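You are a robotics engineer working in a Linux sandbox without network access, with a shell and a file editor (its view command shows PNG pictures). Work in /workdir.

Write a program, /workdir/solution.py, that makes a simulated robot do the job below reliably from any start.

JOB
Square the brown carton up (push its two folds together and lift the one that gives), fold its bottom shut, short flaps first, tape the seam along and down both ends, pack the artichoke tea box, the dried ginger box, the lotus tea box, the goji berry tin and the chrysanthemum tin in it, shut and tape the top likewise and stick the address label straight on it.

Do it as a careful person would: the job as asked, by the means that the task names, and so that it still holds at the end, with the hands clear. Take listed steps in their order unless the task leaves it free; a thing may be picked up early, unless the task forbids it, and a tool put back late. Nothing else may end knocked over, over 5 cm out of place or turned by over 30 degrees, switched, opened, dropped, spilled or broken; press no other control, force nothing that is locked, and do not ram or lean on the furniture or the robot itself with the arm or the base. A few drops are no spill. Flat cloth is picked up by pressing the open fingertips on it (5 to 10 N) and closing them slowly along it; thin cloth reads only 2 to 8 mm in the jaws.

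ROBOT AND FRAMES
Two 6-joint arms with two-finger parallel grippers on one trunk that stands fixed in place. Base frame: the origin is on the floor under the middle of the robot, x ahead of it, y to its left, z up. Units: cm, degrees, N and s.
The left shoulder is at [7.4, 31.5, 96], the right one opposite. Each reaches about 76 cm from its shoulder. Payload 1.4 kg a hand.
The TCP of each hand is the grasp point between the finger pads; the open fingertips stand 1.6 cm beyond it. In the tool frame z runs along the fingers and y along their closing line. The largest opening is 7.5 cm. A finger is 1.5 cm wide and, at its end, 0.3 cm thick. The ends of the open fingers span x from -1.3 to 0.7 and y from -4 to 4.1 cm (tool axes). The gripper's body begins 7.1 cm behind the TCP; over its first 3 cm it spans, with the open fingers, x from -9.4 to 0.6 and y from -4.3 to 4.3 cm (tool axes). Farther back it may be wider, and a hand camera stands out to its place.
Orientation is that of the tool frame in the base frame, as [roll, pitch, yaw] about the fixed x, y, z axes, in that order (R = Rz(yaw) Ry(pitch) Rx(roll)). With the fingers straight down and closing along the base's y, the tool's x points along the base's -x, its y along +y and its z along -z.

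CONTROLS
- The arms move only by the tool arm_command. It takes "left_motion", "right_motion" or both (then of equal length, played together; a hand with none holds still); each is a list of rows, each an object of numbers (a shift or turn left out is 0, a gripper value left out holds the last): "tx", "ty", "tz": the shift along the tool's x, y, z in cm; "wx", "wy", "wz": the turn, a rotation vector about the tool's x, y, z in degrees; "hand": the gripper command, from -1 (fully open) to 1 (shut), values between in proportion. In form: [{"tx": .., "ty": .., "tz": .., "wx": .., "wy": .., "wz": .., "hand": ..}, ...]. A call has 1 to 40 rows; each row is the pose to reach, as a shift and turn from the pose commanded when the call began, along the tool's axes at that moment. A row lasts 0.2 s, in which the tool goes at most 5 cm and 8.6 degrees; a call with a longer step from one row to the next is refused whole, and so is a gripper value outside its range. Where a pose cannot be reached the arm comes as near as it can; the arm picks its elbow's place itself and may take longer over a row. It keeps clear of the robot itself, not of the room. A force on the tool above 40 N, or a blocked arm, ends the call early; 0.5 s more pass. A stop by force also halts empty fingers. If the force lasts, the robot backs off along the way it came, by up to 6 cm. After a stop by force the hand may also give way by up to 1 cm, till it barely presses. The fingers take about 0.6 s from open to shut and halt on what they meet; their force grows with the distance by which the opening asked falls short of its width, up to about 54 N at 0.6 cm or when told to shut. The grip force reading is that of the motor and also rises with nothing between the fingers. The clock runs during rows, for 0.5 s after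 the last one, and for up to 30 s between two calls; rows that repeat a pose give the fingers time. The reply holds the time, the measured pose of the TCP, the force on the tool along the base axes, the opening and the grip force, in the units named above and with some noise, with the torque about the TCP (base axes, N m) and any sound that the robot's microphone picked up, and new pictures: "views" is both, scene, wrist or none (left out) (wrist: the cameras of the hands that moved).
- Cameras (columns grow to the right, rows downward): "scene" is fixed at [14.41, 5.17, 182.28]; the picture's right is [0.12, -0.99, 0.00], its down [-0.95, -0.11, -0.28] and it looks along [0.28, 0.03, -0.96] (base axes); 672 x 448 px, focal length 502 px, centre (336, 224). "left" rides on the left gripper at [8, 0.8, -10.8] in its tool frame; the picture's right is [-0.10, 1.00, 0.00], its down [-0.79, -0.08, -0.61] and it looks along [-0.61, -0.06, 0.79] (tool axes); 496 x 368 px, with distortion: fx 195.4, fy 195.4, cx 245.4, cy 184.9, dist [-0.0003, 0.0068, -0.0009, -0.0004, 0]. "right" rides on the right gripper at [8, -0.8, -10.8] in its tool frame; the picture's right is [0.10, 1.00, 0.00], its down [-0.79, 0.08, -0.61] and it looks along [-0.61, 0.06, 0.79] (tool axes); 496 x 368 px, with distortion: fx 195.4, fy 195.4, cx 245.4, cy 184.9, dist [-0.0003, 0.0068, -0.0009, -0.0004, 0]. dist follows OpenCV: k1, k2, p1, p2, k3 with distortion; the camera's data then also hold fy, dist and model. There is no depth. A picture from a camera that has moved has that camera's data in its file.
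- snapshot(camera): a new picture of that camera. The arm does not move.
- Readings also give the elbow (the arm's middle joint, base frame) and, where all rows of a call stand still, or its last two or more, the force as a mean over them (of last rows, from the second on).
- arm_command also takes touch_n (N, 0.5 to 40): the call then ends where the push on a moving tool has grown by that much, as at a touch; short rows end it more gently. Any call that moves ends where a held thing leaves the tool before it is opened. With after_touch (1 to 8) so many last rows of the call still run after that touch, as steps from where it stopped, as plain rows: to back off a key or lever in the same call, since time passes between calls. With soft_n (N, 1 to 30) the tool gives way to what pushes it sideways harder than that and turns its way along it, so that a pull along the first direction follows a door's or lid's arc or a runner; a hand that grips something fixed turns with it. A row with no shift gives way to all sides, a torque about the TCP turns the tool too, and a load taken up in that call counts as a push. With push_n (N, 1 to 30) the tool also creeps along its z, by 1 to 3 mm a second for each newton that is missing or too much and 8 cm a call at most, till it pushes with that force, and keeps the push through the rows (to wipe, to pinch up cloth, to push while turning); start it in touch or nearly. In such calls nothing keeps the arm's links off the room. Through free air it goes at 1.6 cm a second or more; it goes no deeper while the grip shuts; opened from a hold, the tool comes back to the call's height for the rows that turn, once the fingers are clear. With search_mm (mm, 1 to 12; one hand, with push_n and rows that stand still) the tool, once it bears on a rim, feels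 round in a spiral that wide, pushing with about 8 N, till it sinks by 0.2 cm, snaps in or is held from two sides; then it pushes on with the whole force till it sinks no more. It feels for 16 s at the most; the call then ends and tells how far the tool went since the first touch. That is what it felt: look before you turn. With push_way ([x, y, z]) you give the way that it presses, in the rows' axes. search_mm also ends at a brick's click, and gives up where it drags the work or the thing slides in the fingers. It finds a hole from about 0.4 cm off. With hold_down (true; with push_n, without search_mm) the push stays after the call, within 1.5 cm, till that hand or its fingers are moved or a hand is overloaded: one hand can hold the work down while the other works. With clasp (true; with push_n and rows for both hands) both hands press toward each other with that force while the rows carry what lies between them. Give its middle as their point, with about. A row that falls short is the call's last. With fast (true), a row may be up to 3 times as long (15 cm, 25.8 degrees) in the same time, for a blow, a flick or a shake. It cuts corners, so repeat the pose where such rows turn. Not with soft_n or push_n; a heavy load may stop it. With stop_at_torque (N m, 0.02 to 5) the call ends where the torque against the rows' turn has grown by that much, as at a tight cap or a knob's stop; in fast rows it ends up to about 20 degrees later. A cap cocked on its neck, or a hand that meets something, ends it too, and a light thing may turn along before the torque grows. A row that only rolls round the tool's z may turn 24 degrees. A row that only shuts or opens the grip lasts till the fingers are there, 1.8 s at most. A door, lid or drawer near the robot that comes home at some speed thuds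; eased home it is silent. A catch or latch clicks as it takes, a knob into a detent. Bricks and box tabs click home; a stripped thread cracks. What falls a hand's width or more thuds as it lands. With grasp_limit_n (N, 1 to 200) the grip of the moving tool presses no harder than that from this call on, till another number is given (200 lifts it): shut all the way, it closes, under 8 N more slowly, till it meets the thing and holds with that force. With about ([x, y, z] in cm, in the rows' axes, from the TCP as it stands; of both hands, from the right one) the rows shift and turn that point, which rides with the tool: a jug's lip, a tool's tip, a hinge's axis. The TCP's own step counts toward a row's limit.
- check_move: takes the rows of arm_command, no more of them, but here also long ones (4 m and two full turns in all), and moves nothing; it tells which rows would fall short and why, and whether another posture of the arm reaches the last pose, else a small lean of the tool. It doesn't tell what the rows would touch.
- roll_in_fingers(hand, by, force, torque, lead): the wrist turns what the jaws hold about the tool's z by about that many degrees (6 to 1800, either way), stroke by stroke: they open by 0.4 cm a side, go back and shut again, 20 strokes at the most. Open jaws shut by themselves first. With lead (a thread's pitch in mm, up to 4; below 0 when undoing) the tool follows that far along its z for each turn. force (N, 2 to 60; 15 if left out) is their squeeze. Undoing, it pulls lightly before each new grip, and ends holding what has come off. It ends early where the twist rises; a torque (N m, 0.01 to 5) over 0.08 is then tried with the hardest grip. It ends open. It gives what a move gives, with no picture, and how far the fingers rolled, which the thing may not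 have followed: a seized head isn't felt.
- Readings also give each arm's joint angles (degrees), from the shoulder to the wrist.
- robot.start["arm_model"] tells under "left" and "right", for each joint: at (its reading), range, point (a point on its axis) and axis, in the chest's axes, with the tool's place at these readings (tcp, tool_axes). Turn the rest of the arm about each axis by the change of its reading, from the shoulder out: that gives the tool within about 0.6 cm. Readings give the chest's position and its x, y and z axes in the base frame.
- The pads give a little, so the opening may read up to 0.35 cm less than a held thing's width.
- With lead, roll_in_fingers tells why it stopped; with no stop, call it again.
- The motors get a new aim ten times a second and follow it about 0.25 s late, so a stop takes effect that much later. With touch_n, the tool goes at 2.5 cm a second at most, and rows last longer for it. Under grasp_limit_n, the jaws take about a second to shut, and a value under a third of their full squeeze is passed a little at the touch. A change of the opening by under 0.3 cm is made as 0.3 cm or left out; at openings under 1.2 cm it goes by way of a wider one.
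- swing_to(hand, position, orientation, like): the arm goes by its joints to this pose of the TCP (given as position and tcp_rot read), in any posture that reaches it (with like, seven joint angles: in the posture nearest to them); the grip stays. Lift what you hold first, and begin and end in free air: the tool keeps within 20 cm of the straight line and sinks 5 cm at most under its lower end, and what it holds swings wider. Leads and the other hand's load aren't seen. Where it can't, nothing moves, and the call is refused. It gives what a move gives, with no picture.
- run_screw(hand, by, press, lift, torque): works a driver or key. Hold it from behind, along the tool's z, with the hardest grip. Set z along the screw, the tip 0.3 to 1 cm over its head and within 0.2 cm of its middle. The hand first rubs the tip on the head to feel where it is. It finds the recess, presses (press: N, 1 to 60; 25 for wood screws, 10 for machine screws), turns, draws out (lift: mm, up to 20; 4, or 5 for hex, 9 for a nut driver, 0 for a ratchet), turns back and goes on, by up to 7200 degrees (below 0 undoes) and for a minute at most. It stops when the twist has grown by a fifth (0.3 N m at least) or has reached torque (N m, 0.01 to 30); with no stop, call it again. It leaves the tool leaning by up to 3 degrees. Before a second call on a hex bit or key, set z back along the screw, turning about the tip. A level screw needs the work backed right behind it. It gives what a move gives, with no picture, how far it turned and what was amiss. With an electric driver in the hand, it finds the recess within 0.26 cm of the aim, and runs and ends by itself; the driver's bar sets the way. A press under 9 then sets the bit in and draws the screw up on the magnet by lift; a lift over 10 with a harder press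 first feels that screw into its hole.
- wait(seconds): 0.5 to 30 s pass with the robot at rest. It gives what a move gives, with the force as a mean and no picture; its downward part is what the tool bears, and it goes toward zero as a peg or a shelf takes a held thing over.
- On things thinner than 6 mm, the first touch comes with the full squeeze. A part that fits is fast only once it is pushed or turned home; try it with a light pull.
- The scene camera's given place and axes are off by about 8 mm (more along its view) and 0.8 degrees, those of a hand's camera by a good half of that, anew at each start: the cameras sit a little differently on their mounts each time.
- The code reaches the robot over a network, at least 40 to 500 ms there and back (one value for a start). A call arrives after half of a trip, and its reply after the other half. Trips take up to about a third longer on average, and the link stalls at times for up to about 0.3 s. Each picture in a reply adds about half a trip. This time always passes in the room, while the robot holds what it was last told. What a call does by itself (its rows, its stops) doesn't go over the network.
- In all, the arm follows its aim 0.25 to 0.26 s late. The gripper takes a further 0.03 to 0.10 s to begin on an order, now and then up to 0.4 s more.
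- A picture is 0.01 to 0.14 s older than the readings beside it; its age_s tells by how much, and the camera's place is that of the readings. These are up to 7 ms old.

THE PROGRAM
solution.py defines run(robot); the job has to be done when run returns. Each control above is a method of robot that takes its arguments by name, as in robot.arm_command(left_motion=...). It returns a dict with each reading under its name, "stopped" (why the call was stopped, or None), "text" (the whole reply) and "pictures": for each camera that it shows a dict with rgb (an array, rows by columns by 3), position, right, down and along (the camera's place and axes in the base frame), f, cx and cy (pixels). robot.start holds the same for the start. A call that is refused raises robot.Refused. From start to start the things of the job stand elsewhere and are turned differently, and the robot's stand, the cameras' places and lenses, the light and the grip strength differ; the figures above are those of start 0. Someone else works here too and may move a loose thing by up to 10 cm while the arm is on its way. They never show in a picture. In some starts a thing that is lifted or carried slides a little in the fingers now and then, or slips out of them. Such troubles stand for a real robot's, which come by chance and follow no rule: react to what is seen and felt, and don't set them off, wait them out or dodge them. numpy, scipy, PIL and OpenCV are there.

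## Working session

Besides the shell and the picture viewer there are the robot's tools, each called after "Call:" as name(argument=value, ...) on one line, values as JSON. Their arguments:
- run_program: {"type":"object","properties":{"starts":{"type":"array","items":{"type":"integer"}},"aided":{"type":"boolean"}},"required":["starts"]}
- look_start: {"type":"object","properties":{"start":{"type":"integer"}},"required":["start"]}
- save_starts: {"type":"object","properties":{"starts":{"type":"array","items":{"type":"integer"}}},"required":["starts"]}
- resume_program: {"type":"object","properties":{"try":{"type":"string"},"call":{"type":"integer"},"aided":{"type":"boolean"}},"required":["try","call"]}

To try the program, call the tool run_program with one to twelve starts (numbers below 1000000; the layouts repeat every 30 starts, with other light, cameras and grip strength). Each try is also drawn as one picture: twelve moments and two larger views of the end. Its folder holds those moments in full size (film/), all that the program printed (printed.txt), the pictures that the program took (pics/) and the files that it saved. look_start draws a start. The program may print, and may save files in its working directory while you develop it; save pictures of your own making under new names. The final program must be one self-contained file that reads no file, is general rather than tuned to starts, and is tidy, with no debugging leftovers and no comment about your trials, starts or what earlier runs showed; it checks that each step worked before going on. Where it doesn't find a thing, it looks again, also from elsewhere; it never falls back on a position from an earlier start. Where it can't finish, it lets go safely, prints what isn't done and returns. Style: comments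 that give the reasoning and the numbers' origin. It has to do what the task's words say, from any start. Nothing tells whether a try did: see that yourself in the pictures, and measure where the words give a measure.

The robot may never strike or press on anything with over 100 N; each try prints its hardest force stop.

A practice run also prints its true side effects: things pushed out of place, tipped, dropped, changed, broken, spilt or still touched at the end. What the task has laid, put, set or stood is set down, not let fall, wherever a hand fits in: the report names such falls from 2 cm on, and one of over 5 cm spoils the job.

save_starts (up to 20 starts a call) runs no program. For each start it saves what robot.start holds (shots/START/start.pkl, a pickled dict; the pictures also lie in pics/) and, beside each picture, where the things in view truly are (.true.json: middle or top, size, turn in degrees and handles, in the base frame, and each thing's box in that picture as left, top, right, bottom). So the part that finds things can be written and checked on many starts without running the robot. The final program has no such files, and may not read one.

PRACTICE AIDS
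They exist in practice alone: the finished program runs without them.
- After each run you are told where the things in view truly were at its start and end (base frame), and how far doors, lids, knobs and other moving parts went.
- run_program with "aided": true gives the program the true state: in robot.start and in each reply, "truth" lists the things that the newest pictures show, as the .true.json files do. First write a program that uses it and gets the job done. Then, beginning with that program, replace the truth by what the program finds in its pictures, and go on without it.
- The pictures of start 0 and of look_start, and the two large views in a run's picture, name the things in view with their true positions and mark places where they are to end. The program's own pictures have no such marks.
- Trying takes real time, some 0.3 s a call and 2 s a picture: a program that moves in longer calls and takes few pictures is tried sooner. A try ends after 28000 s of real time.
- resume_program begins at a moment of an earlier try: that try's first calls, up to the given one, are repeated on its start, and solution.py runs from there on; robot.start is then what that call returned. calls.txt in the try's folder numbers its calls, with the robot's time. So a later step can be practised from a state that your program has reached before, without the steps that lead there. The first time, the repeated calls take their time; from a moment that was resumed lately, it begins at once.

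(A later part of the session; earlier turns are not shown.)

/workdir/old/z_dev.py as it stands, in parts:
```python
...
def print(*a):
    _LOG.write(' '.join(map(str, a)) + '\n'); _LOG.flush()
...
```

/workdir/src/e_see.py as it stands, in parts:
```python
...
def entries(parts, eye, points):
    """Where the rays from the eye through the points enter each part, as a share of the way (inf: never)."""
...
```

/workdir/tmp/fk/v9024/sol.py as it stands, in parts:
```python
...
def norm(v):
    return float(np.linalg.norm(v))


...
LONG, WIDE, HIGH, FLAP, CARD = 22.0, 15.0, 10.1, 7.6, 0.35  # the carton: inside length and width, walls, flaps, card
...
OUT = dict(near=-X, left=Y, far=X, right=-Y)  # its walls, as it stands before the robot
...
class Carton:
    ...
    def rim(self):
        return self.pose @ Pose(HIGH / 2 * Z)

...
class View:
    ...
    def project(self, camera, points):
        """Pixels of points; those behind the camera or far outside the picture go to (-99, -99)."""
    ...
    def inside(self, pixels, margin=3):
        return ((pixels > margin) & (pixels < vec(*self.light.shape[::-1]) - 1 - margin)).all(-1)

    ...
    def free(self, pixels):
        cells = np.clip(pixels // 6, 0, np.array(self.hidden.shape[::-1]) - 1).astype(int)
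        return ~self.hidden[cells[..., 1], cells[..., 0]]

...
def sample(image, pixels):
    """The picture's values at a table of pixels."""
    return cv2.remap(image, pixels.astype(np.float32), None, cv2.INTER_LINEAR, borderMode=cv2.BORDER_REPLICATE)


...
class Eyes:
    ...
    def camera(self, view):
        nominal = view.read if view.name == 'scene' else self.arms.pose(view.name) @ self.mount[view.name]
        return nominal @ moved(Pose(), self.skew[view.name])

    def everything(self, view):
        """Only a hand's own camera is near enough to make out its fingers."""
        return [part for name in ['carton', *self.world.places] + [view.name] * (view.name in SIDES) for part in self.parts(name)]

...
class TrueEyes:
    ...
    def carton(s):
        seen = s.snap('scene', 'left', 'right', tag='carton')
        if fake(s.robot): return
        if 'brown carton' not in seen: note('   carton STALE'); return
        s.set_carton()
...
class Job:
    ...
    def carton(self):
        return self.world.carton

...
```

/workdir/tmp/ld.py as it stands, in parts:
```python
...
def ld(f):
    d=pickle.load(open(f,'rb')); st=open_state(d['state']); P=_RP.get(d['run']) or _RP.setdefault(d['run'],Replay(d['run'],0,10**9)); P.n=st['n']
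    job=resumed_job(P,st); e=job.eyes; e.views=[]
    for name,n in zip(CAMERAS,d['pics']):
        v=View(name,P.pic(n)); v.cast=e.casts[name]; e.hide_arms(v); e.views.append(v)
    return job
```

```bash
cd /workdir && cat src/e_see.py src/e_truth.py; cat tmp/ld.py tmp/both.sh; ls tmp/gr | head -80 | tr '\n' ' '
```

```text
# ---------------------------------------------------------------- pictures

# Colours are points (log red/green, log green/blue) after white balance. Glare and print draw a colour toward grey
# and shade deepens it, so each is a sector of that plane: its direction, half its width, and its least strength.
WOOD = vec(0.30, 0.37)
COLOURS = dict(green=(131, 26, 0.15), pink=(-15, 12, 0.2), red=(16, 11, 0.45), yellow=(82, 6, 0.85), orange=(63, 6.5, 0.85))


def soft(v):
    """A smooth step from 0 to 1 about v = 0."""
    return 0.5 + 0.5 * np.tanh(v)


class View:
    """One picture with, for each material, how much each pixel looks like it."""

    def __init__(self, name, picture, cast=(0, 0)):
        self.read = Pose(picture['position'], nearest_rotation(np.column_stack([picture[k] for k in ('right', 'down', 'along')])))
        self.f, self.centre = picture['f'], vec(picture['cx'], picture['cy'])
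        self.dist = picture.get('dist', np.zeros(5))
        self.rgb = cv2.GaussianBlur(picture['rgb'].astype(np.float32), (0, 0), 0.7) + 6
        log = np.log(cv2.GaussianBlur(self.rgb, (0, 0), 0.8))
        self.light = log.mean(2) - np.percentile(log.mean(2), 97)
        self.chroma = log[..., :2] - log[..., 1:]
        self.name, self.cast, self.maps = name, cast, {}
        self.hidden = np.zeros((math.ceil(log.shape[0] / 6), math.ceil(log.shape[1] / 6)), bool)  # by the arms, in cells of 6 pixels

    def project(self, camera, points):
        """Pixels of points; those behind the camera or far outside the picture go to (-99, -99)."""
        local = camera.inv() @ points
        ahead = local[..., 2:] > 0.55 * np.linalg.norm(local[..., :2], axis=-1, keepdims=True) + 0.5
        flat = local[..., :2] / np.where(ahead, local[..., 2:], 1e3)
        r2 = (flat ** 2).sum(-1, keepdims=True)
        k1, k2, p1, p2, k3 = self.dist
        flat = flat * (1 + r2 * (k1 + r2 * (k2 + r2 * k3)) + 2 * flat @ [[p2], [p1]]) + r2 * vec(p2, p1)
        return np.where(ahead, flat * self.f + self.centre, -99)

    def inside(self, pixels, margin=3):
        return ((pixels > margin) & (pixels < vec(*self.light.shape[::-1]) - 1 - margin)).all(-1)

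    def hide(self, camera, balls, parts):
        rows, columns = np.indices(self.hidden.shape) * 6 + 2.5
        flat = (np.c_[columns.ravel(), rows.ravel()] - self.centre) / self.f
        points = camera @ np.c_[flat * (1 - self.dist[1] * (flat ** 2).sum(1, keepdims=True) ** 2), np.ones(len(flat))]
        hidden = behind_balls(balls, camera.p, points) | np.isfinite(entries(parts, camera.p, points).min(1))
        self.hidden = cv2.dilate(hidden.reshape(self.hidden.shape).astype(np.uint8), np.ones((3, 3))) > 0

    def free(self, pixels):
        cells = np.clip(pixels // 6, 0, np.array(self.hidden.shape[::-1]) - 1).astype(int)
        return ~self.hidden[cells[..., 1], cells[..., 0]]

    def colour_cast(self):
        """From the table, which is most of the brown in front of the robot, and the least yellow of it."""
        pixels = self.project(self.read, np.array([[(x, y, TABLE) for x in range(32, 80)] for y in range(-40, 40)]))
        chroma = sample(self.chroma, pixels)[self.inside(pixels) & (sample(self.light, pixels) > -2)]
        chroma = chroma[np.linalg.norm(chroma - WOOD, axis=1) < 0.2]
        yellowness = chroma[:, 1] - chroma[:, 0]
        return np.median(chroma[yellowness <= np.percentile(yellowness, 70)], 0) - WOOD

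    def map(self, material):
        if material not in self.maps:
            chroma, lit = self.chroma - self.cast, soft((self.light + 2.5) / 0.25)
            if material in ('card', 'wood'):
                yellower = cv2.GaussianBlur(chroma[..., 1] - chroma[..., 0], (0, 0), 1) - (WOOD[1] - WOOD[0])
                like = soft((0.13 - abs(yellower - 0.04)) / 0.03) * soft((chroma.sum(2) - 0.38) / 0.06) * lit
                if material == 'card':  # it is yellower than the table by 0.07, but less so in the light that the table throws back
                    like = np.maximum(like * (0.45 + 0.55 * soft((yellower - 0.03) / 0.025)), self.map('orange'))  # or it is taped
            elif material == 'white':
                like = soft((0.19 - np.linalg.norm(chroma, axis=2)) / 0.05) * soft((self.light + 0.55) / 0.2)
            elif material in ('dark', 'finger'):
                like = np.maximum(soft((0.42 - np.linalg.norm(chroma, axis=2)) / 0.12) * soft((-0.9 - self.light) / 0.3), 1 - lit)
            else:
                hue, half, least = COLOURS[material]
                strength, off = np.linalg.norm(chroma, axis=2), abs(wrap(np.degrees(np.arctan2(chroma[..., 1], chroma[..., 0])) - hue))
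                like = soft((0.05 + strength * np.radians(half - off)) / 0.04) * soft((strength - least + 0.5 * np.minimum(self.light + 1.3, 0)) / 0.08)
            self.maps[material] = like.astype(np.float32)
        return self.maps[material]


def sample(image, pixels):
    """The picture's values at a table of pixels."""
    if not pixels.size:
        return np.zeros(pixels.shape[:2] + image.shape[2:])
    return cv2.remap(image, pixels.astype(np.float32), None, cv2.INTER_LINEAR, borderMode=cv2.BORDER_REPLICATE)


class Solid:
    """A convex body in its own axes: the planes of its faces, and its edges with the faces that meet in them."""

    def __init__(self, corners):
        hull = ConvexHull(corners)
        self.planes = np.unique(hull.equations.round(4) + 0.0, axis=0)
        pairs = [(i, k, j) for i, around in enumerate(hull.neighbors) for k, j in enumerate(around)
                 if i < j and hull.equations[i, :3] @ hull.equations[j, :3] < 0.9999]
        self.ends = hull.points[[np.delete(hull.simplices[i], k) for i, k, _ in pairs]]
        self.faces = hull.equations[[[i, j] for i, _, j in pairs]]


@functools.lru_cache(None)
def cuboid(*size):
    return Solid(np.array(list(itertools.product(*[(-s / 2, s / 2) for s in size]))))


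def prism(outline, low, high):
    return Solid(np.array([(x, y, z) for x, y in outline for z in (low, high)]))


def cylinder(radius, low, high):
    return prism([(1.006 * radius * cos(a), 1.006 * radius * sin(a)) for a in range(0, 360, 15)], low, high)


# A solid at a pose. One without a material only hides what lies behind it.
Part = collections.namedtuple('Part', 'solid pose material owner', defaults=[None])


def entries(parts, eye, points):
    """Where the rays from the eye through the points enter each part, as a share of the way (inf: never)."""
    normals = np.vstack([part.solid.planes[:, :3] @ part.pose.R.T for part in parts])
    heights = np.concatenate([part.solid.planes @ np.r_[part.pose.inv() @ eye, 1] for part in parts])
    first = np.cumsum([0] + [len(part.solid.planes) for part in parts[:-1]])
    rates = (points - eye) @ normals.T + 1e-12
    shares = -heights / rates
    enter = np.maximum.reduceat(np.where(rates < 0, shares, -np.inf), first, 1)
    leave = np.minimum.reduceat(np.where(rates > 0, shares, np.inf), first, 1)
    return np.where((enter < leave) & (enter > 0), enter, np.inf)


def behind_balls(balls, eye, points):
    rays, centres = points - eye, balls[:, :3] - eye
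    along = rays / np.linalg.norm(rays, axis=1, keepdims=True) @ centres.T
    return (((centres ** 2).sum(1) - along ** 2 < balls[:, 3] ** 2) & (along > 0)).any(1)


class Outline:
    """Points on the parts' visible contours in one view, about every 6 pixels."""

    def __init__(self, view, camera, parts, everywhere=False):
        eye, rows = camera.p, []
        for k, part in enumerate(parts):
            facing = part.solid.faces @ np.r_[part.pose.inv() @ eye, 1] > 0
            contour = (facing[:, 0] != facing[:, 1]) & bool(part.material)
            ends = part.pose @ part.solid.ends[contour]
            rows.append(np.c_[ends.reshape(-1, 6), part.solid.faces[contour, :, :3].sum(1) @ part.pose.R.T, np.full(len(ends), k)])
        rows = np.vstack(rows)
        counts = np.ceil(np.linalg.norm(rows[:, 3:6] - rows[:, :3], axis=1) / 0.35).astype(int)
        shares = np.concatenate([(np.arange(n) + 0.5) / n for n in counts])[:, None]
        rows = np.repeat(rows, counts, 0)
        points = rows[:, :3] + shares * (rows[:, 3:6] - rows[:, :3])
        pixels = view.project(camera, points)
        steps = np.linalg.norm(view.project(camera, points + (rows[:, 3:6] - rows[:, :3]) / np.repeat(counts, counts)[:, None]) - pixels, axis=1)
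        keep = view.inside(pixels) & (np.diff(np.cumsum(np.minimum(steps, 6)) // 6, prepend=0) > 0)
        rows, points, pixels = rows[keep], points[keep], pixels[keep]
        outward = np.cross(rows[:, 3:6] - rows[:, :3], points - eye)
        outward *= (np.sign((outward * rows[:, 6:9]).sum(1)) / np.linalg.norm(outward, axis=1))[:, None]
        normals = (outward @ camera.R)[:, :2]
        scale = view.f / (camera.inv() @ points)[:, 2] / np.linalg.norm(normals, axis=1)  # pixels per cm
        own = rows[:, 9].astype(int)
        behind = entries(parts, eye, points + outward * (2.5 / scale)[:, None])
        keep = (behind.min(1) > 1 - 0.6 / np.linalg.norm(points - eye, axis=1)) & (entries(parts, eye, points + 0.02 * outward).min(1) > 0.995)
        materials = np.array([str(part.material) for part in parts])
        inner = np.isfinite(behind.min(1)) & (materials[behind.argmin(1)] == materials[own])  # the same material lies behind
        keep &= np.where(materials[own] == 'finger', ~inner, view.free(pixels) | everywhere)
        self.part, self.points, self.pixels, self.outward, self.scale = own[keep], points[keep], pixels[keep], outward[keep], scale[keep]
        self.normals = (normals / np.linalg.norm(normals, axis=1, keepdims=True))[keep]
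        self.material, self.inner = materials[self.part], inner[keep]

    def match(self, view, reach):
        """The four best edges in the picture across each point: their offsets in pixels, and strengths from 0 to 1."""
        steps = np.arange(-reach - 4, reach + 5)
        lines = self.pixels[:, None] + steps[:, None] * self.normals[:, None]
        aside = 1.5 * self.normals[:, None, ::-1] * [1, -1]
        colour = sum(sample(view.rgb, lines + k * aside) for k in (-1, 0, 1))
        change = (colour[:, 5:-3] - colour[:, 3:-5]) / (colour[:, 5:-3] + colour[:, 3:-5] + 60)
        contrast = np.sqrt(change.mean(2) ** 2 + 12 * change.var(2))
        slope = np.linalg.norm(colour[:, 5:-3] - colour[:, 3:-5], axis=2) * np.sqrt(contrast / (abs(change.mean(2)) + 0.3 * contrast + 1e-6))
        like = np.zeros(lines.shape[:2])
        for material in set(self.material):
            like[self.material == material] = sample(view.map(material), lines[self.material == material])
        within, beyond = (like[:, :-8] + like[:, 1:-7] + like[:, 2:-6]) / 3, (like[:, 6:-2] + like[:, 7:-1] + like[:, 8:]) / 3
        strength = contrast ** 2 / (contrast ** 2 + 0.04 ** 2) * np.where(self.inner[:, None], 0.6 * np.maximum(within, beyond), within * (1 - 0.8 * beyond))
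        before, here, after = slope[:, :-2], slope[:, 1:-1], slope[:, 2:]
        free = view.inside(lines[:, 5:-5], 1) & (view.free(lines[:, 5:-5]) | (self.material == 'finger')[:, None])
        strength = strength[:, 1:-1] * ((here >= before) & (here > after) & free)
        offsets = steps[5:-5] + 0.5 * (before - after) / np.minimum(before + after - 2 * here, -1e-6)
        best = np.argsort(-strength, 1)[:, :4]
        return np.clip(np.take_along_axis(offsets, best, 1), -reach, reach), np.take_along_axis(strength, best, 1)


# ---------------- development layer: logs against the truth, resume ----------------
import json, time, os, pickle, base64, zlib, builtins
np.set_printoptions(suppress=True, linewidth=200)
_LOG = open('log.txt', 'w'); _DAT = open('dat.jsonl', 'w')
DEV = dict(n=0, T={}, new={}, pic=0, second='')
def note(*a):
    _LOG.write(' '.join(map(str, a)) + '\n'); _LOG.flush()
def f1(v): return '(' + ' '.join('%.1f' % x for x in v) + ')'
def dump(**kw):
    _DAT.write(json.dumps(kw, default=lambda a: a.tolist()) + '\n'); _DAT.flush()
def trace(arms, control, r):
    DEV['n'] += 1
    if r.get('clock', 0) > globals().get('LIMIT', 1500): raise RuntimeError('out of time')
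    new = {t['name'].replace('brown carton ', ''): t for t in r.get('truth', [])}
    DEV['new'] = dict(DEV['new'] if control == 'snapshot' else {}, **new); DEV['T'].update(new)
    extra = [l[:260] for l in r['text'].split('\n') if l and not l.startswith(('left_', 'right_', 'chest', 'clock', 'left joints', 'right joints', 'stopped')) and 'stops so far' not in l]
    if control != 'snapshot' and (extra or r['stopped']): note('   >>', DEV['n'], (r['stopped'] or '')[:200], *extra)
    dump(n=DEV['n'], control=control, extra=extra, r={k: v for k, v in r.items() if k not in ('pictures', 'text', 'arm_model')})
def flaps():
    return ' '.join('%s=%.0f' % (''.join(w[0] for w in n.split()), t['now']) for n, t in DEV['T'].items() if 'now' in t and (n == 'back wall' and abs(t['now'] - 90) > 4 or 'flap' in n and abs(t['now']) > 5 and abs(t['now'] - 90) > 1.5))
def carton_truth(c):
    T = DEV['T']; t = T['brown carton']; c = c.copy(); second = c.flaps['lower', 'near'] > 45
    yaw = yaw_of(c.place) + wrap(t['yaw'] + 90 - yaw_of(c.place), 180); R = turn(yaw * Z)
    for n in ('left wall', 'right wall', 'back wall'):
        if n in DEV['new'] or n in T and n == 'back wall': c.shear = 180 - T[n]['now'] if n == 'back wall' else T[n]['now']; break
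    if second: c.shear = 90
    p = vec(*t['centre']) + R @ (-7.5 * cos(c.shear) * Y + (0 if c.lying else (-1 if second else 1) * (7.5 * sin(c.shear) + .175)) * X)
    c.place = spot(*p[:2], yaw)
    for wall, n in dict(left='left', right='right', near='back' if second else 'front', far='front' if second else 'back').items():
        k = '%s %s flap' % (n, 'top' if second else 'bottom')
        if k in T: c.flaps['upper', wall] = T[k]['now']
    return c
def thing_truth(name):
    t = DEV['T'].get({'tape gun': 'red tape gun'}.get(name, name))
    return t and Pose(t['centre'], turn(t['yaw'] * Z)) @ {'tape gun': Pose([14.1, -4.9, 0]), 'address label': Pose(R=turn(90 * Z))}.get(name, Pose())
def off_truth(k):
    if 'brown carton' not in DEV['T']: return ''
    t = carton_truth(k).place
    return 'D%s t%.0f' % (f1([*(k.place.inv() @ t.p)[:2], wrap(yaw_of(t) - yaw_of(k.place))]), DEV['T']['brown carton']['tilt'])
def show(job, tag, *more):
    a, o = job.arms, '%d %s' % (DEV['n'], tag)
    for h in SIDES:
        e = a.tip(h) - a.goal[h] @ TIP
        if a.goal[h].gap(REST[h])[0] > 1: o += ' |%s%s' % (h[0], f1(job.carton.place.R.T @ e)) + (' w%.2f' % a.width(h) if .1 < a.width(h) < 7.3 else '')
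    o += ' ' + off_truth(job.carton)
    for m in more:
        if m in DEV['T']: t = DEV['T'][m]; o += ' %s y%.0f t%.0f' % (f1(job.carton.place.inv() @ vec(*t['centre'])), wrap(t['yaw'] - yaw_of(job.carton.place) - 90, 180), t['tilt'])
    note(o, flaps(), *[m for m in more if m not in DEV['T']])
def show_look(job, name):
    e, c = job.eyes, job.carton; o = '%d  see %s q%.2f/%d %s' % (DEV['n'], name[:6], e.quality(name), e.seen.get(name, (0, 0))[1], DEV['second'] if DEV['second'][-1:] != '2' else '')
    if name == 'carton':
        o += ' %s sh%.0f f%s %s %s' % (f1([*c.place.p[:2], yaw_of(c.place)]), c.shear, str([round(c.flaps['upper', w]) for w in OUT]).replace(', ', ','), off_truth(c), flaps())
    elif name in job.world.holder: g = job.world.places[name] @ GUN_GRIP; o += ' slid' + f1([*g.p, *turn_of(g.R)])
    else:
        p, t = e.place(name), thing_truth(name); o += ' ' + f1([*p.p, yaw_of(p)]) + (' D' + f1([*(t.p - p.p), wrap(yaw_of(t) - yaw_of(p), 180) * (name not in TINS)]) if t else '')
    note(o)
def film(job, *cams):
    for c in cams or ['scene']:
        trace(job.arms, 'snapshot', job.arms.robot.snapshot(camera=c)); dump(pic=c, n=DEV['n'], tag='film', expect=expected(job.world))
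def expected(w):
    w = w.carton; return w and dict(p=w.place.p, yaw=yaw_of(w.place), lying=w.lying, shear=w.shear, flaps=list(w.flaps.values()))
def fake(robot): return hasattr(type(robot), 'FAKE')
"""ld(file): the job as pickled by grab.py, with its last three views"""
import pickle
_RP={}
def ld(f):
    d=pickle.load(open(f,'rb')); st=open_state(d['state']); P=_RP.get(d['run']) or _RP.setdefault(d['run'],Replay(d['run'],0,10**9)); P.n=st['n']
    job=resumed_job(P,st); e=job.eyes; e.views=[]
    for name,n in zip(CAMERAS,d['pics']):
        v=View(name,P.pic(n)); v.cast=e.casts[name]; e.hide_arms(v); e.views.append(v)
    return job
#!/bin/bash
cd /workdir; f=$1; shift; (python3 tmp/$f 0 "$@" > tmp/c0.txt 2>&1 & python3 tmp/$f 1 "$@" > tmp/c1.txt 2>&1; wait); cat tmp/c0.txt tmp/c1.txt | grep -v "^replay" | cut -c1-150 | head -${N:-60}
gun_034_start11_133.pkl gun_034_start11_145.pkl gun_034_start11_416.pkl gun_034_start11_428.pkl gun_034_start13_161.pkl gun_034_start13_173.pkl gun_034_start13_421.pkl gun_034_start13_433.pkl gun_034_start17_133.pkl gun_034_start17_145.pkl gun_034_start17_391.pkl gun_034_start17_403.pkl gun_034_start18_131.pkl gun_034_start18_143.pkl gun_034_start18_182.pkl gun_034_start21_161.pkl gun_034_start21_173.pkl gun_034_start21_420.pkl gun_034_start21_432.pkl gun_034_start22_132.pkl gun_034_start22_144.pkl gun_034_start22_389.pkl gun_034_start22_401.pkl gun_034_start23_151.pkl gun_034_start23_163.pkl gun_034_start23_409.pkl gun_034_start23_421.pkl gun_034_start24_132.pkl gun_034_start24_144.pkl gun_034_start24_391.pkl gun_034_start24_403.pkl gun_034_start2_133.pkl gun_034_start2_145.pkl gun_034_start3_131.pkl gun_034_start3_143.pkl gun_034_start3_411.pkl gun_034_start3_423.pkl gun_034_start7_163.pkl gun_034_start7_175.pkl gun_034_start7_422.pkl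 gun_034_start7_434.pkl tape_034_start11_167.pkl tape_034_start11_171.pkl tape_034_start11_450.pkl tape_034_start11_454.pkl tape_034_start13_195.pkl tape_034_start13_199.pkl tape_034_start13_455.pkl tape_034_start13_459.pkl tape_034_start17_167.pkl tape_034_start17_171.pkl tape_034_start17_425.pkl tape_034_start17_429.pkl tape_034_start21_195.pkl tape_034_start21_199.pkl tape_034_start21_454.pkl tape_034_start21_458.pkl tape_034_start22_166.pkl tape_034_start22_170.pkl tape_034_start22_423.pkl tape_034_start22_427.pkl tape_034_start23_185.pkl tape_034_start23_189.pkl tape_034_start23_443.pkl tape_034_start23_447.pkl tape_034_start24_166.pkl tape_034_start24_170.pkl tape_034_start24_425.pkl tape_034_start24_429.pkl tape_034_start2_167.pkl tape_034_start2_171.pkl tape_034_start3_165.pkl tape_034_start3_169.pkl tape_034_start3_445.pkl tape_034_start3_449.pkl tape_034_start7_197.pkl tape_034_start7_201.pkl tape_034_start7_456.pkl 
```

```bash
cd /workdir && cat lg.sh tr.sh tmp/sh.py | head -40; ./lg.sh 034_start6 "== 1" "== 4" 170 | head -70
```

```text
#!/bin/bash
# lg.sh run from-regex to-regex [width]
sed -n "/$2/,/${3:-ZZZZ}/p" runs/$1/log.txt | grep -v 'moved (-\?0.[0-2] -\?0.[0-2] -\?0.[0-9])' | sed 's/ hand out of reach, approached as far as the arm can: row [0-9]*//; s/ C([^)]*)//; s/ t90//; s/ z86.6//; s/\([ (-]\)0\./\1./g; s/-\.0/0/g; s/ w\(1\.[01]\|\.27\|3.16\|2.18\)[0-9]*//g' | cut -c1-${4:-170}
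#!/bin/bash
# tr.sh RUN : steps and troubles of each start
for d in runs/$1_start*; do echo -n "${d##*start}: "; grep -E "^== |TROUBLE|GAVE|Error|tape ok|^variant|label off" $d/log.txt | sed -E 's/^== ([0-9]+|end)[^:]*: call ([0-9]+), clock ([0-9]+).*/[\1 c\2 t\3]/; s/TROUBLE /!/; s/the //g; s/^variant //' | tr '\n' ' ' | sed 's/\[0 c1 t[0-9]*\] \[1 c[0-9]* t[0-9]*\] //'; echo; done
import json,glob,sys,re
for d in sorted(glob.glob('/workdir/runs/03[134]_start*')):
    L=open(d+'/log.txt').read().split('\n'); o=[]
    for i,l in enumerate(L):
        if re.match(r'\d+ (over|hang|down) ',l) and len(o)<3: m=re.search(r'bw=(\d+)',l); o.append(l.split()[1]+(m[1] if m else '~90'))
        if l.startswith('== 3'):
            m=re.search(r'bw=(\d+)',L[i-1]); o.append('stood '+(m[1] if m else '~90')+' '+re.search(r'sh\d+',L[i-1])[0]); break
    print(d.split('/')[-1].replace('_start',':'),*o,end=' | ')
== 1 squaring the carton: call 6, clock 13, cpu 6.9
place (37.4 9.0 -6.4) ease 1.5
10  see carton q0.75/432  (36.2 -.4 7.0) sh2 f[1,-1,-1,1] D(.4 .2 0) t0 bw=178
16  see carton q0.73/402  (36.7 1.5 -11.6) sh1 f[0,-1,-1,1] D(.4 .3 -.4) t0 bw=178
20  see carton q0.75/425  (36.7 1.5 -11.5) sh2 f[0,-1,0,1] D(.3 .3 -.5) t0 bw=178
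26  see carton q0.75/430  (36.4 1.2 -4.4) sh2 f[0,-1,0,0] D(.4 .3 -.6) t0 bw=178
pitch 26 1.0
30  see carton q0.73/394  (36.4 1.2 -3.6) sh2 f[1,-2,1,-1] D(.4 .2 -1.4) t0 bw=178
   >> 31 stopped in row 10 (right hand): the force on the tool passed its limit at 40 N (the readings are from after the stop); the commanded pose is now the measured one
31 landed |l(.0 .0 .0) |r(.0 .0 .0) w1.41 D(.4 .2 -1.4) t0 bw=178 (.0 11.3 .5) (.0 -26.8 .7)
33 touch |l(-.2 -.2 -.1) |r(-.3 .2 .0) w1.37 D(.3 .3 -1.4) t0 bw=178 (-.2 11.0 .4) (-.3 -26.6 .7)
34 th10 |l(.1 -.1 0) |r(-.7 .0 -.4) w1.33 D(.1 .3 -2.4) t2 bw=177 span .28
35 th11 |l(.1 -.3 .0) |r(-.9 .3 -.4) w1.25 D(.0 .4 -2.4) t0 bw=171 span .79
36 th20 |l(.1 -.1 0) |r(-.7 .0 -.5) w1.29 D(.1 .6 -2.4) t0 bw=163 span .79
37 th35 |l(.1 .0 0) |r(-.6 -.2 -.3) w1.33 D(.3 1.5 -1.4) t0 bw=147 span 1.57
place (42.7 11.3 .9) ease .5
39 shift |l(-.1 -1.5 .2) |r(-.9 .1 -.9) w1.41 D(4.0 8.4 -7.4) t3 bw=63
44 over |r(-.4 -1.4 .4) w1.41 D(-1.1 3.3 -11.9) t0 bw=45
49  see carton q0.71/399  (40.4 11.3 -8.5) sh92 f[1,2,-2,0] D(.5 .0 -.5) t0 
== 2 standing it bottom up: call 50, clock 88, cpu 21.2
place (42.1 1.2 -28.4) ease 1.7
55  see carton q0.69/389  (40.4 11.5 -9.1) sh92 f[3,2,-3,-1] D(.6 -.1 .1) t0 
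58 pinch |r(.3 .1 1.2) w0.27 D(-.1 0 -2.9) t6 bbf=-21
59 hang |r(-.2 -.1 -.3) w0.27 D(-8.3 -3.8 -20.9) t77 (-16.2 26.8 2.9) y8 t0 bbf=-10 bw=104
60 down |r(-.7 .3 .6) w0.27 D(-3.4 -6.1 -18.9) bw=99
65  see carton q0.70/446  (42.2 2.7 -26.6) sh82 f[0,6,-4,1] D(.3 0 -.4) bbf=-5 bw=99
== 3 folding the bottom shut: call 66, clock 117, cpu 26.9
70  see carton q0.72/356  (42.3 2.6 -27.0) sh83 f[-1,6,-4,1] D(.3 0 .0) bbf=-5 bw=99
72 pinched |l(-.1 0 .1) w0.27 D(.3 .0 .0) bbf=-5 bw=99
74 rolled right |l(.1 .4 .1) w0.27 D(.3 .9 .4) bbf=-5 bw=99 rbf=38
81  see carton q0.76/299  (42.6 1.9 -27.2) sh81 f[-1,2,-5,16] D(.3 .1 -.8) bbf=-5 bw=99 rbf=16
83 pinched |l(0 -.1 .5) w0.27 D(.3 .4 -.8) bbf=-5 bw=99 rbf=16
85 rolled left |l(.0 -.1 .5) w0.27 D(.4 .5 -.6) bbf=-5 lbf=39 bw=99 rbf=16
92  see carton q0.75/408  (42.4 1.5 -28.8) sh81 f[-2,17,-5,16] D(.3 .1 -1.2) bbf=-5 lbf=16 bw=98 rbf=16
94 short45 |l(.3 .9 .1) |r(.0 -.5 -.2) D(.3 0 -.2) bbf=-5 lbf=35 bw=98 rbf=44 (4.9 4.3)
95 short45 |l(.3 .8 .0) |r(.0 -.4 -.3) D(.3 0 -.2) bbf=-5 lbf=36 bw=98 rbf=45 (5.7 4.4)
96 short85 |l(1.3 3.2 1.3) |r(.2 -.9 1.4) D(.3 -.1 -.2) bbf=-14 lbf=41 bw=98 rbf=66 (7.8 6.4)
97 short85 |l(1.3 3.2 1.3) |r(.2 -.8 1.3) D(.3 -.1 -.2) bbf=-14 lbf=41 bw=98 rbf=67 (9.8 8.1)
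98 short85 |l(1.2 3.3 1.0) |r(.2 -.9 1.2) D(.3 -.1 -.2) bbf=-15 lbf=41 bw=98 rbf=68 (10.0 9.8)
99 short126 |l(2.0 3.9 3.1) |r(.8 -.2 3.3) D(.8 -.3 -1.2) bbf=-18 lbf=28 bw=97 rbf=73 (10.0 10.0)
100 short126 |l(2.0 3.7 3.1) |r(.7 -.2 3.3) D(.8 -.3 -1.2) bbf=-18 lbf=28 bw=97 rbf=73 (10.0 10.0)
101 short126 |l(2.0 3.7 3.1) |r(.7 -.2 3.3) D(.8 -.3 -1.2) bbf=-18 lbf=28 bw=97 rbf=73 (10.0 10.0)
106  see carton q0.68/348 2/3 (40.8 .6 -25.1) sh83 f[-1,23,-11,40] D(.6 .2 -.9) bbf=-9 lbf=21 bw=96 rbf=42
TROUBLE a short flap has not folded
112  see carton q0.72/386 0/3 (41.0 .4 -25.5) sh84 f[-3,22,-8,39] D(.2 .2 -.5) bbf=-9 lbf=21 bw=96 rbf=42
116  see carton q0.75/396  (41.0 .4 -25.5) sh85 f[-3,21,-7,40] D(.2 .2 -.5) bbf=-9 lbf=21 bw=96 rbf=42
118 short45 |l(-.2 -.2 -.1) |r(0 .3 -.2) D(.1 -1.5 -.5) bbf=-9 lbf=36 bw=96 rbf=57 (3.7 3.6)
119 short85 |l(.6 1.9 .7) |r(-.3 -1.1 -.7) D(.1 -2.7 -.5) bbf=-9 lbf=28 rbf=94 (4.8 2.8)
120 short85 |l(.2 2.0 -.2) |r(-.3 -1.0 -.7) D(0 -3.1 .5) bbf=-9 lbf=22 rbf=94 (4.8 2.1)
121 short126 |l(1.5 1.3 2.6) |r(.2 -.2 .4) D(1.3 -3.1 -.5) bbf=-9 lbf=22 rbf=111 (6.5 2.4)
122 short126 |l(1.5 1.4 2.5) |r(.1 -.3 .1) D(1.3 -3.1 -.5) bbf=-9 lbf=22 rbf=113 (8.1 2.2)
123 short126 |l(1.5 1.4 2.5) |r(.1 -.3 0) D(1.3 -3.1 -.5) bbf=-9 lbf=23 rbf=114 (9.6 2.0)
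128  see carton q0.71/331  (38.2 -5.5 -23.3) sh87 f[-2,73,-8,62] D(.3 .1 -1.7) bbf=-9 lbf=23 rbf=63
TROUBLE the carton has moved
134  see carton q0.78/378 2/3 (38.3 -5.6 -23.3) sh87 f[-3,20,-8,61] D(.2 .1 -1.7) bbf=-9 lbf=21 rbf=63
138  see carton q0.81/409  (38.3 -5.6 -23.6) sh87 f[-3,20,-8,62] D(.2 .1 -1.4) bbf=-9 lbf=21 rbf=63
140 short45 |l(-1.1 -1.2 -.3) |r(-.3 .4 -.2) D(-.4 -3.8 .6) bbf=-9 lbf=22 rbf=63 (2.6 3.5)
141 short85 |l(-.4 .4 .0) |r(-.4 -.6 -.7) D(-.3 -4.9 .6) bbf=-9 lbf=21 rbf=65 (2.7 2.7)
142 short126 |l(-1.1 1.1 -.9) |r(-.5 -1.1 -.6) D(-.5 -7.1 1.6) bbf=-9 lbf=21 rbf=82 (2.0 2.0)
147  see carton q0.73/333  (34.8 -11.9 -21.1) sh88 f[-2,73,-9,61] D(.1 .1 -.9) bbf=-9 lbf=21 rbf=63
TROUBLE the carton has moved
GAVE UP the carton has moved clock 247
```

```bash
cd /workdir && for s in 2 3 6 7 11 13 17 18 21 22 23 24; do echo "-- $s: $(grep -E '^==' runs/034_start$s/log.txt | sed -E 's/== ([0-9a-z]+).*clock ([0-9]+).*/\1:\2/' | tr '\n' ' ')"; grep -E "TROUBLE|GAVE|route" runs/034_start$s/log.txt | cut -c1-110 | uniq -c | head -8; done
```

```text
-- 2: 0:2 1:14 2:79 3:107 4:225 5:355 6:382 7:411 8:482 9:522 10:562 
      1 TROUBLE the dried ginger box has slipped out
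      1 TROUBLE the chrysanthemum tin is not between the fingers
      1 TROUBLE an arm cannot get where it has to go
      1 TROUBLE the chrysanthemum tin does not stay in place
      1 GAVE UP the chrysanthemum tin does not stay in place clock 728
-- 3: 0:1 1:11 2:68 3:93 4:192 5:308 6:332 7:358 8:394 9:428 10:473 11:507 12:581 13:678 14:790 15:826 end:860 
      1 TROUBLE the artichoke tea box has slipped out
-- 6: 0:1 1:13 2:88 3:117 
      1 TROUBLE a short flap has not folded
      2 TROUBLE the carton has moved
      1 GAVE UP the carton has moved clock 247
-- 7: 0:2 1:14 2:120 3:150 4:267 5:398 6:425 7:455 8:498 9:540 10:581 11:624 12:668 13:786 
      1     return gaps.min() > min(APART, gaps[0], gaps[-1]) - 0.5 and self.follow(routes, opening)
-- 11: 0:2 1:13 2:76 3:104 4:219 5:344 6:372 7:400 8:440 9:482 10:530 11:615 12:661 13:773 14:895 
      1 TROUBLE the goji berry tin is not between the fingers
      2     if all(self.follow({s: self.route(s, goals[s], blocks, self.balls(other(s), self.goal[other(s)]))}, openin
-- 13: 0:1 1:14 2:112 3:139 4:250 5:374 6:401 7:429 8:470 9:508 10:556 11:592 12:636 13:746 14:868 
-- 17: 0:2 1:13 2:76 3:104 4:214 5:341 6:367 7:396 8:435 9:474 10:511 11:549 12:594 13:704 14:828 15:868 
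-- 18: 0:2 1:13 2:77 3:104 4:217 
      2 TROUBLE the roller has left its way
      1 TROUBLE an arm cannot get where it has to go
      1 GAVE UP an arm cannot get where it has to go clock 457
-- 21: 0:1 1:13 2:109 3:136 4:244 5:366 6:391 7:418 8:457 9:496 10:533 11:570 12:609 13:716 14:839 15:878 
-- 22: 0:2 1:13 2:79 3:109 4:230 5:365 6:394 7:424 8:468 9:509 10:558 11:602 12:646 13:766 14:897 
      2     if all(self.follow({s: self.route(s, goals[s], blocks, self.balls(other(s), self.goal[other(s)]))}, openin
-- 23: 0:2 1:13 2:109 3:138 4:255 5:385 6:413 7:442 8:484 9:525 10:566 11:606 12:652 13:767 14:895 
      2     if all(self.follow({s: self.route(s, goals[s], blocks, self.balls(other(s), self.goal[other(s)]))}, openin
-- 24: 0:2 1:13 2:76 3:104 4:218 5:345 6:373 7:401 8:442 9:484 10:533 11:574 12:620 13:732 14:857 
```

```bash
cd /workdir && ls runs/034_start6/pics | head -30 | tr '\n' ' '; ls runs/034_start6/film | tr '\n' ' '; cat tmp/pv.py; python3 tmp/pv.py 034_start6:53,63 034_start18:53,63; python3 tmp/sh.py | cut -c1-1500
```

```text
000_left.json 000_left.png 000_right.json 000_right.png 000_scene.json 000_scene.png 003_scene.json 003_scene.png 004_left.json 004_left.png 005_right.json 005_right.png 009_scene.json 009_scene.png 010_left.json 010_left.png 011_right.json 011_right.png 016_scene.json 016_scene.png 017_left.json 017_left.png 018_right.json 018_right.png 020_scene.json 020_scene.png 021_left.json 021_left.png 022_right.json 022_right.png 00_0s.png 01_24s.png 02_38s.png 03_55s.png 04_80s.png 05_101s.png 06_127s.png 07_154s.png 08_175s.png 09_203s.png 10_233s.png 11_256s.png """pv.py RUN_startS:n ... : pictures by call number, side by side (scene cropped to the work place; env FULL)"""
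import sys,json,glob,cv2,os,numpy as np
T=[];H=int(os.environ.get('H',380))
for a in sys.argv[1:]:
    run,ns=a.split(':')
    D=[json.loads(l) for l in open('/workdir/runs/%s/dat.jsonl'%run) if l.startswith('{"pic"')]
    F=[f for f in sorted(glob.glob('/workdir/runs/%s/pics/*.png'%run),key=lambda f:int(f.split('/')[-1].split('_')[0])) if not f.split('/')[-1].startswith('000_')]
    P={d['n']:f for d,f in zip(D,F)}
    for n in ns.split(','):
        f=P[int(n)]; im=cv2.imread(f)
        if 'scene' in f and not os.environ.get('FULL'): im=im[90:400,170:540]
        elif 'scene' not in f: im=im[::-1,::-1]
        im=cv2.resize(im,(int(im.shape[1]*H/im.shape[0]),H),interpolation=cv2.INTER_CUBIC); cv2.putText(im,run[-2:]+':'+n,(5,20),0,.6,(255,255,0),2); T.append(im)
rows=[[]]
for im in T:
    if sum(i.shape[1] for i in rows[-1])+im.shape[1]>1560: rows.append([])
    rows[-1].append(im)
W=max(sum(i.shape[1] for i in r) for r in rows)
cv2.imwrite('/workdir/tmp/a.png',np.vstack([np.pad(np.hstack(r),((0,0),(0,W-sum(i.shape[1] for i in r)),(0,0))) for r in rows]))
031:0 over45 hang~90 down~90 stood ~90 sh90 | 031:1 over45 hang~90 down~90 stood ~90 sh89 | 031:13 over45 hang~90 down~90 stood ~90 sh89 | 031:17 over45 hang~90 down~90 stood ~90 sh90 | 031:18 over45 hang~90 down~90 stood ~90 sh88 | 031:19 over45 hang~90 down~90 stood ~90 sh90 | 031:2 over45 hang~90 down~90 stood ~90 sh89 | 031:21 over45 hang~90 down~90 stood ~90 sh90 | 031:24 over45 hang~90 down~90 stood ~90 sh89 | 031:26 over45 hang~90 down~90 stood ~90 sh89 | 031:4 over45 hang~90 down~90 stood ~90 sh91 | 031:7 over45 hang~90 down~90 stood ~90 sh90 | 033:32 over45 hang~90 down~90 stood ~90 sh92 | 033:33 over45 hang~90 down~90 stood ~90 sh92 | 033:35 over45 hang97 down~90 stood ~90 sh89 | 033:36 over45 hang104 down100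 stood 100 sh81 | 033:37 over45 hang~90 down~90 stood ~90 sh91 | 033:41 over45 hang98 down~90 stood ~90 sh88 | 033:45 over45 hang~90 down~90 stood ~90 sh91 | 033:47 over45 hang~90 down~90 stood ~90 sh91 | 033:48 over46 hang~90 down~90 stood ~90 sh91 | 033:52 over45 hang100 down96 stood 96 sh85 | 033:53 over45 hang~90 down~90 stood ~90 sh92 | 033:54 over45 hang~90 down~90 stood ~90 sh90 | 034:11 over45 hang100 down95 stood 95 sh86 | 034:13 over45 hang96 down~90 stood ~90 sh87 | 034:17 over45 hang~90 down~90 stood ~90 sh91 | 034:18 over45 hang~90 down~90 stood ~90 sh90 | 034:2 over45 hang~90 down~90 stood ~90 sh90 | 034:21 over45 hang~90 down~90 stood ~90 sh91 | 034:22 over45 hang104 down98 stood 98 sh83 | 034:23 over45 hang~90 down~90 stood ~90 sh91 | 034:24 overTraceback (most recent call last):
  File "/workdir/tmp/pv.py", line 10, in <module>
    f=P[int(n)]; im=cv2.imread(f)
      ~^^^^^^^^
KeyError: 63
```

```bash
cd /workdir && python3 - <<'E'
import cv2,numpy as np,glob
T=[]
for r,k in (('034_start6',3),('034_start18',1),('034_start22',1),('034_start3',1)):
    f=sorted(glob.glob('runs/%s/film/*.png'%r))[k]; im=cv2.imread(f); print(f,im.shape); T.append(cv2.resize(im,(720,480)))
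cv2.imwrite('tmp/a.png',np.vstack([np.hstack(T[:2]),np.hstack(T[2:])]))
E
for s in 2 3 6 7 11 13 17 18 21 22 23 24; do echo "$s: $(./lg.sh 034_start$s '== 2' '== 3' | grep -E '^place|see' | head -2 | sed -E 's/.*(\([-0-9. ]*\)) (sh|ease).*/\1/' | tr '\n' ' ')  | $(./lg.sh 034_start$s '== 6' '== 7' | grep -E '^place|see' | head -2 | sed -E 's/.*(\([-0-9. ]*\)) (sh|ease).*/\1/' | tr '\n' ' ')"; done
```

```text
runs/034_start6/film/03_55s.png (400, 640, 3)
runs/034_start18/film/01_37s.png (400, 640, 3)
runs/034_start22/film/01_131s.png (400, 640, 3)
runs/034_start3/film/01_167s.png (400, 640, 3)
2: (42.7 1.1 -31.4) (44.4 -7.0 -21.4)   | (39.9 3.4 -32.6) (48.7 -2.6 -22.8) 
3: (43.1 .9 -34.8) (46.5 -5.7 -4.5)   | (41.0 2.8 -32.5) (50.0 -3.8 -18.6) 
6: (42.1 1.2 -28.4) (40.4 11.5 -9.1)   | 
7: (40.7 2.8 -25.8) (39.0 1.4 -7.2)   | (38.8 3.2 -30.1) (45.1 -9.9 -19.5) 
11: (43.7 -.2 -42.1) (48.2 1.4 1.0)   | (42.9 4.5 -35.4) (51.0 -5.3 -16.1) 
13: (42.4 1.3 -30.4) (43.3 2.1 -2.5)   | (39.3 5.0 -30.2) (46.9 -3.2 -17.6) 
17: (43.6 -1.1 -31.8) (44.6 -5.7 -3.3)   | (40.7 -.9 -33.2) (49.3 -6.1 -17.8) 
18: (46.2 -3.3 -38.3) (48.7 -9.7 -11.9)   | 
21: (41.7 1.1 -27.2) (42.2 -3.6 5.8)   | (41.4 7.8 -27.3) (47.1 -3.4 -7.1) 
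22: (43.7 -.2 -42.1) (46.3 4.1 -6.9)   | (41.8 1.5 -32.5) (47.8 -2.9 -26.6) 
23: (43.0 .8 -36.2) (44.6 -5.8 -25.9)   | (43.9 2.4 -30.0) (50.0 -3.8 -20.7) 
24: (43.9 -.4 -43.1) (47.2 -6.3 -19.6)   | (42.5 .3 -36.7) (51.2 -5.0 -18.3) 
```

View /workdir/tmp/a.png

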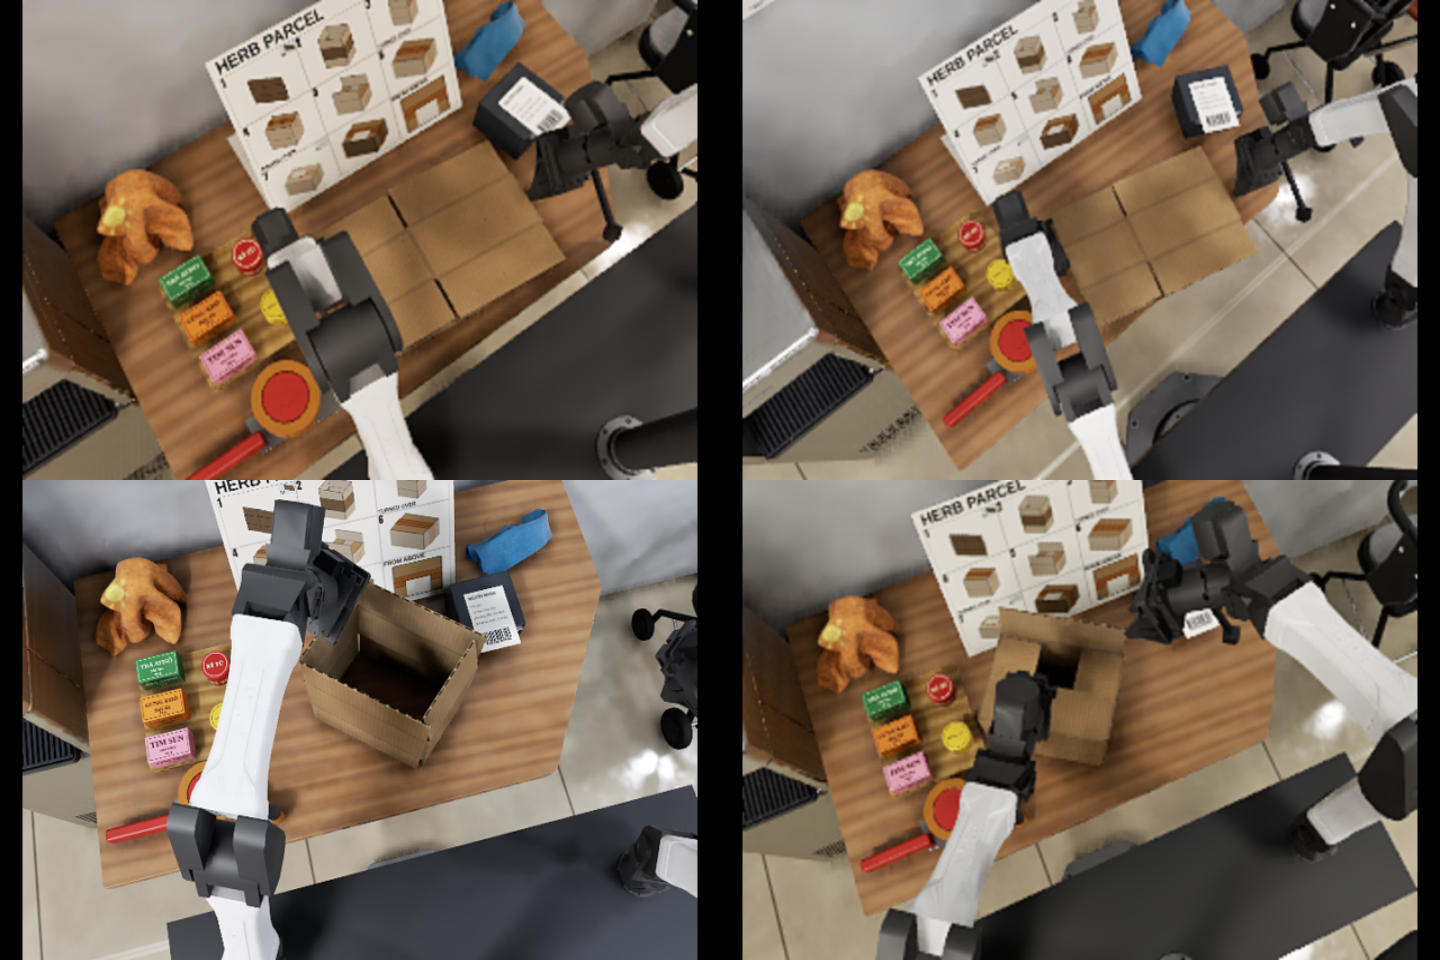

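```bash
cd /workdir && cat tmp/sol.py | head -20; cat > tmp/t.py <<'E'
import sys,glob,re
exec(open('/workdir/tmp/sol.py').read()); exec(open('/workdir/tmp/rp.py').read()); exec(open('/workdir/tmp/ld.py').read())
F=sorted(glob.glob('/workdir/tmp/gr/tape_*.pkl'),key=lambda f:[int(x) for x in re.findall(r'\d+',f)])
half=int(sys.argv[1]); F=list(enumerate(F)); F=F[:len(F)//2] if half==0 else F[len(F)//2:]
for k,f in F:
    job=ld(f); e=job.eyes; side=('right','left')[k%2]; rim=job.carton.rim; wall=OUT[side]*(LONG/2+CARD); normal=rim.R@OUT[side]
    o=f.split('start')[1][:-4].ljust(7)+side[0]
    for v in e.views:
        cam=e.camera(v)
        def ch(xs,zs):
            pts=rim@(wall+[(x,0,-z) for z in zs for x in xs]); px=v.project(cam,pts); rays=cam.p-pts
            sh=v.inside(px)&v.free(px)&(rays@normal>0.25*np.linalg.norm(rays,axis=1))&(entries(e.everything(v),cam.p,pts+0.3*normal).min(1)>1)
            c=sample(v.chroma,px[None])[0]-v.cast; c[~sh]=np.nan; return c.reshape(len(zs),len(xs),2)
        zs=(1,2,3,4,6.5)
        import warnings; warnings.simplefilter('ignore')
        a=np.nanmean(ch((-.6,.6),zs),1); b=np.nanmean(ch((-5.5,-4.5,4.5,5.5),zs),1)
        if np.isnan(a).all(): continue
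        o+=' |%s card %.2f %.2f d '%(v.name[0],*np.nanmean(b,0))+' '.join('%3.0f,%3.0f'%tuple(100*d) for d in a-b)
    print(o)
E
N=90 tmp/both.sh t.py
```

```text
"""LOADER (exec it; do not overwrite): builds src (or $SOL) as module S, exports its names; dat(run), state(run,step), job_at(run,step)"""
import os; os.environ["OMP_NUM_THREADS"]=os.environ["OPENBLAS_NUM_THREADS"]="1"
import sys,json,glob,importlib.util,subprocess,atexit,shutil,types
_d='/workdir/tmp/fk/v%d'%os.getpid(); os.makedirs(_d,exist_ok=True); os.chdir(_d); atexit.register(shutil.rmtree,_d,True)
if 'SOL' not in os.environ: subprocess.run('OUT=%s/sol.py /workdir/mk.sh %s'%(_d,os.environ.get('EXTRA','/dev/null')),shell=True)
_sp=importlib.util.spec_from_file_location('sol',os.environ.get('SOL',_d+'/sol.py')); S=importlib.util.module_from_spec(_sp); _sp.loader.exec_module(S)
globals().update({k:v for k,v in vars(S).items() if not k.startswith('__')})
def dat(run): return [json.loads(l) for l in open('/workdir/runs/%s/dat.jsonl'%run)]
def state(run,step): return open_state([d for d in dat(run) if d.get('step')==step][-1]['state'])
def job_at(run,step): return resumed_job(types.SimpleNamespace(),state(run,step))
2_167  r |r card 0.33 0.42 d  27, 74  26, 72  27, 72  26, 69   0,  1
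2_171  l |l card 0.38 0.51 d  28, 65  27, 65  28, 68  29, 68   2,  1
3_165  r |r card 0.35 0.50 d  28, 73  28, 73  27, 73  29, 73   1,  1
3_169  l |l card 0.38 0.48 d  27, 66  28, 67  30, 73  31, 75   1,  3
3_445  r |r card 0.34 0.47 d  30, 82  30, 81  29, 81  30, 82  29, 78
3_449  l |l card 0.40 0.52 d  30, 71  29, 75  29, 75  28, 74  27, 77
7_197  r |r card 0.35 0.52 d  28, 57  25, 62  25, 65  24, 59  -0, -1
7_201  l |l card 0.37 0.55 d  27, 63  28, 69  29, 73  30, 72  -0, -3
7_456  r |r card 0.36 0.53 d  28, 81  26, 73  27, 73  27, 79  29, 77
11_167 l
11_171 r |r card 0.27 0.39 d  28, 73  27, 72  27, 69  26, 69   2,  3
11_450 l
11_454 r |r card 0.29 0.40 d  26, 67  25, 67  26, 69  26, 69  29, 84
13_195 l
13_199 r |r card 0.29 0.43 d  30, 81  30, 83  30, 83  30, 84   4,  8
13_455 l |l card 0.34 0.50 d  17, 25  18, 32 nan,nan nan,nan nan,nan
13_459 r |r card 0.34 0.51 d  31, 92  31, 84  30, 81  31, 82  31, 74
17_167 l
17_171 r |r card 0.33 0.43 d  31, 87  29, 82  28, 75  28, 78   1,  1
17_425 l |l card 0.40 0.57 d   3,-10   2,-13   5, -9   6, -6  19, 39
17_429 r |r card 0.32 0.43 d  29, 86  29, 82  29, 86  29, 90  31, 89
21_195 l
21_199 r |r card 0.33 0.42 d  28, 68  28, 68  28, 72  28, 75   3,  5
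21_454 l
21_458 r |r card 0.34 0.43 d  28, 80  28, 83  28, 83  28, 82  29, 85
22_166 l
22_170 r |r card 0.29 0.39 d  28, 72  27, 71  28, 73  28, 70   6,  8
22_423 l
22_427 r |r card 0.32 0.40 d  29, 78  29, 83  29, 83  29, 84  30, 88
23_185 l
23_189 r |r card 0.31 0.38 d  27, 67  26, 64  27, 67  27, 67   3,  4
23_443 l
23_447 r |r card 0.36 0.42 d  32, 83  30, 82  29, 81  29, 79  30, 87
24_166 l
24_170 r |r card 0.31 0.39 d  26, 67  25, 67  25, 66  26, 64   6,  8
24_425 l
24_429 r |r card 0.34 0.42 d  28, 69  26, 68  28, 71  26, 74  28, 80
```

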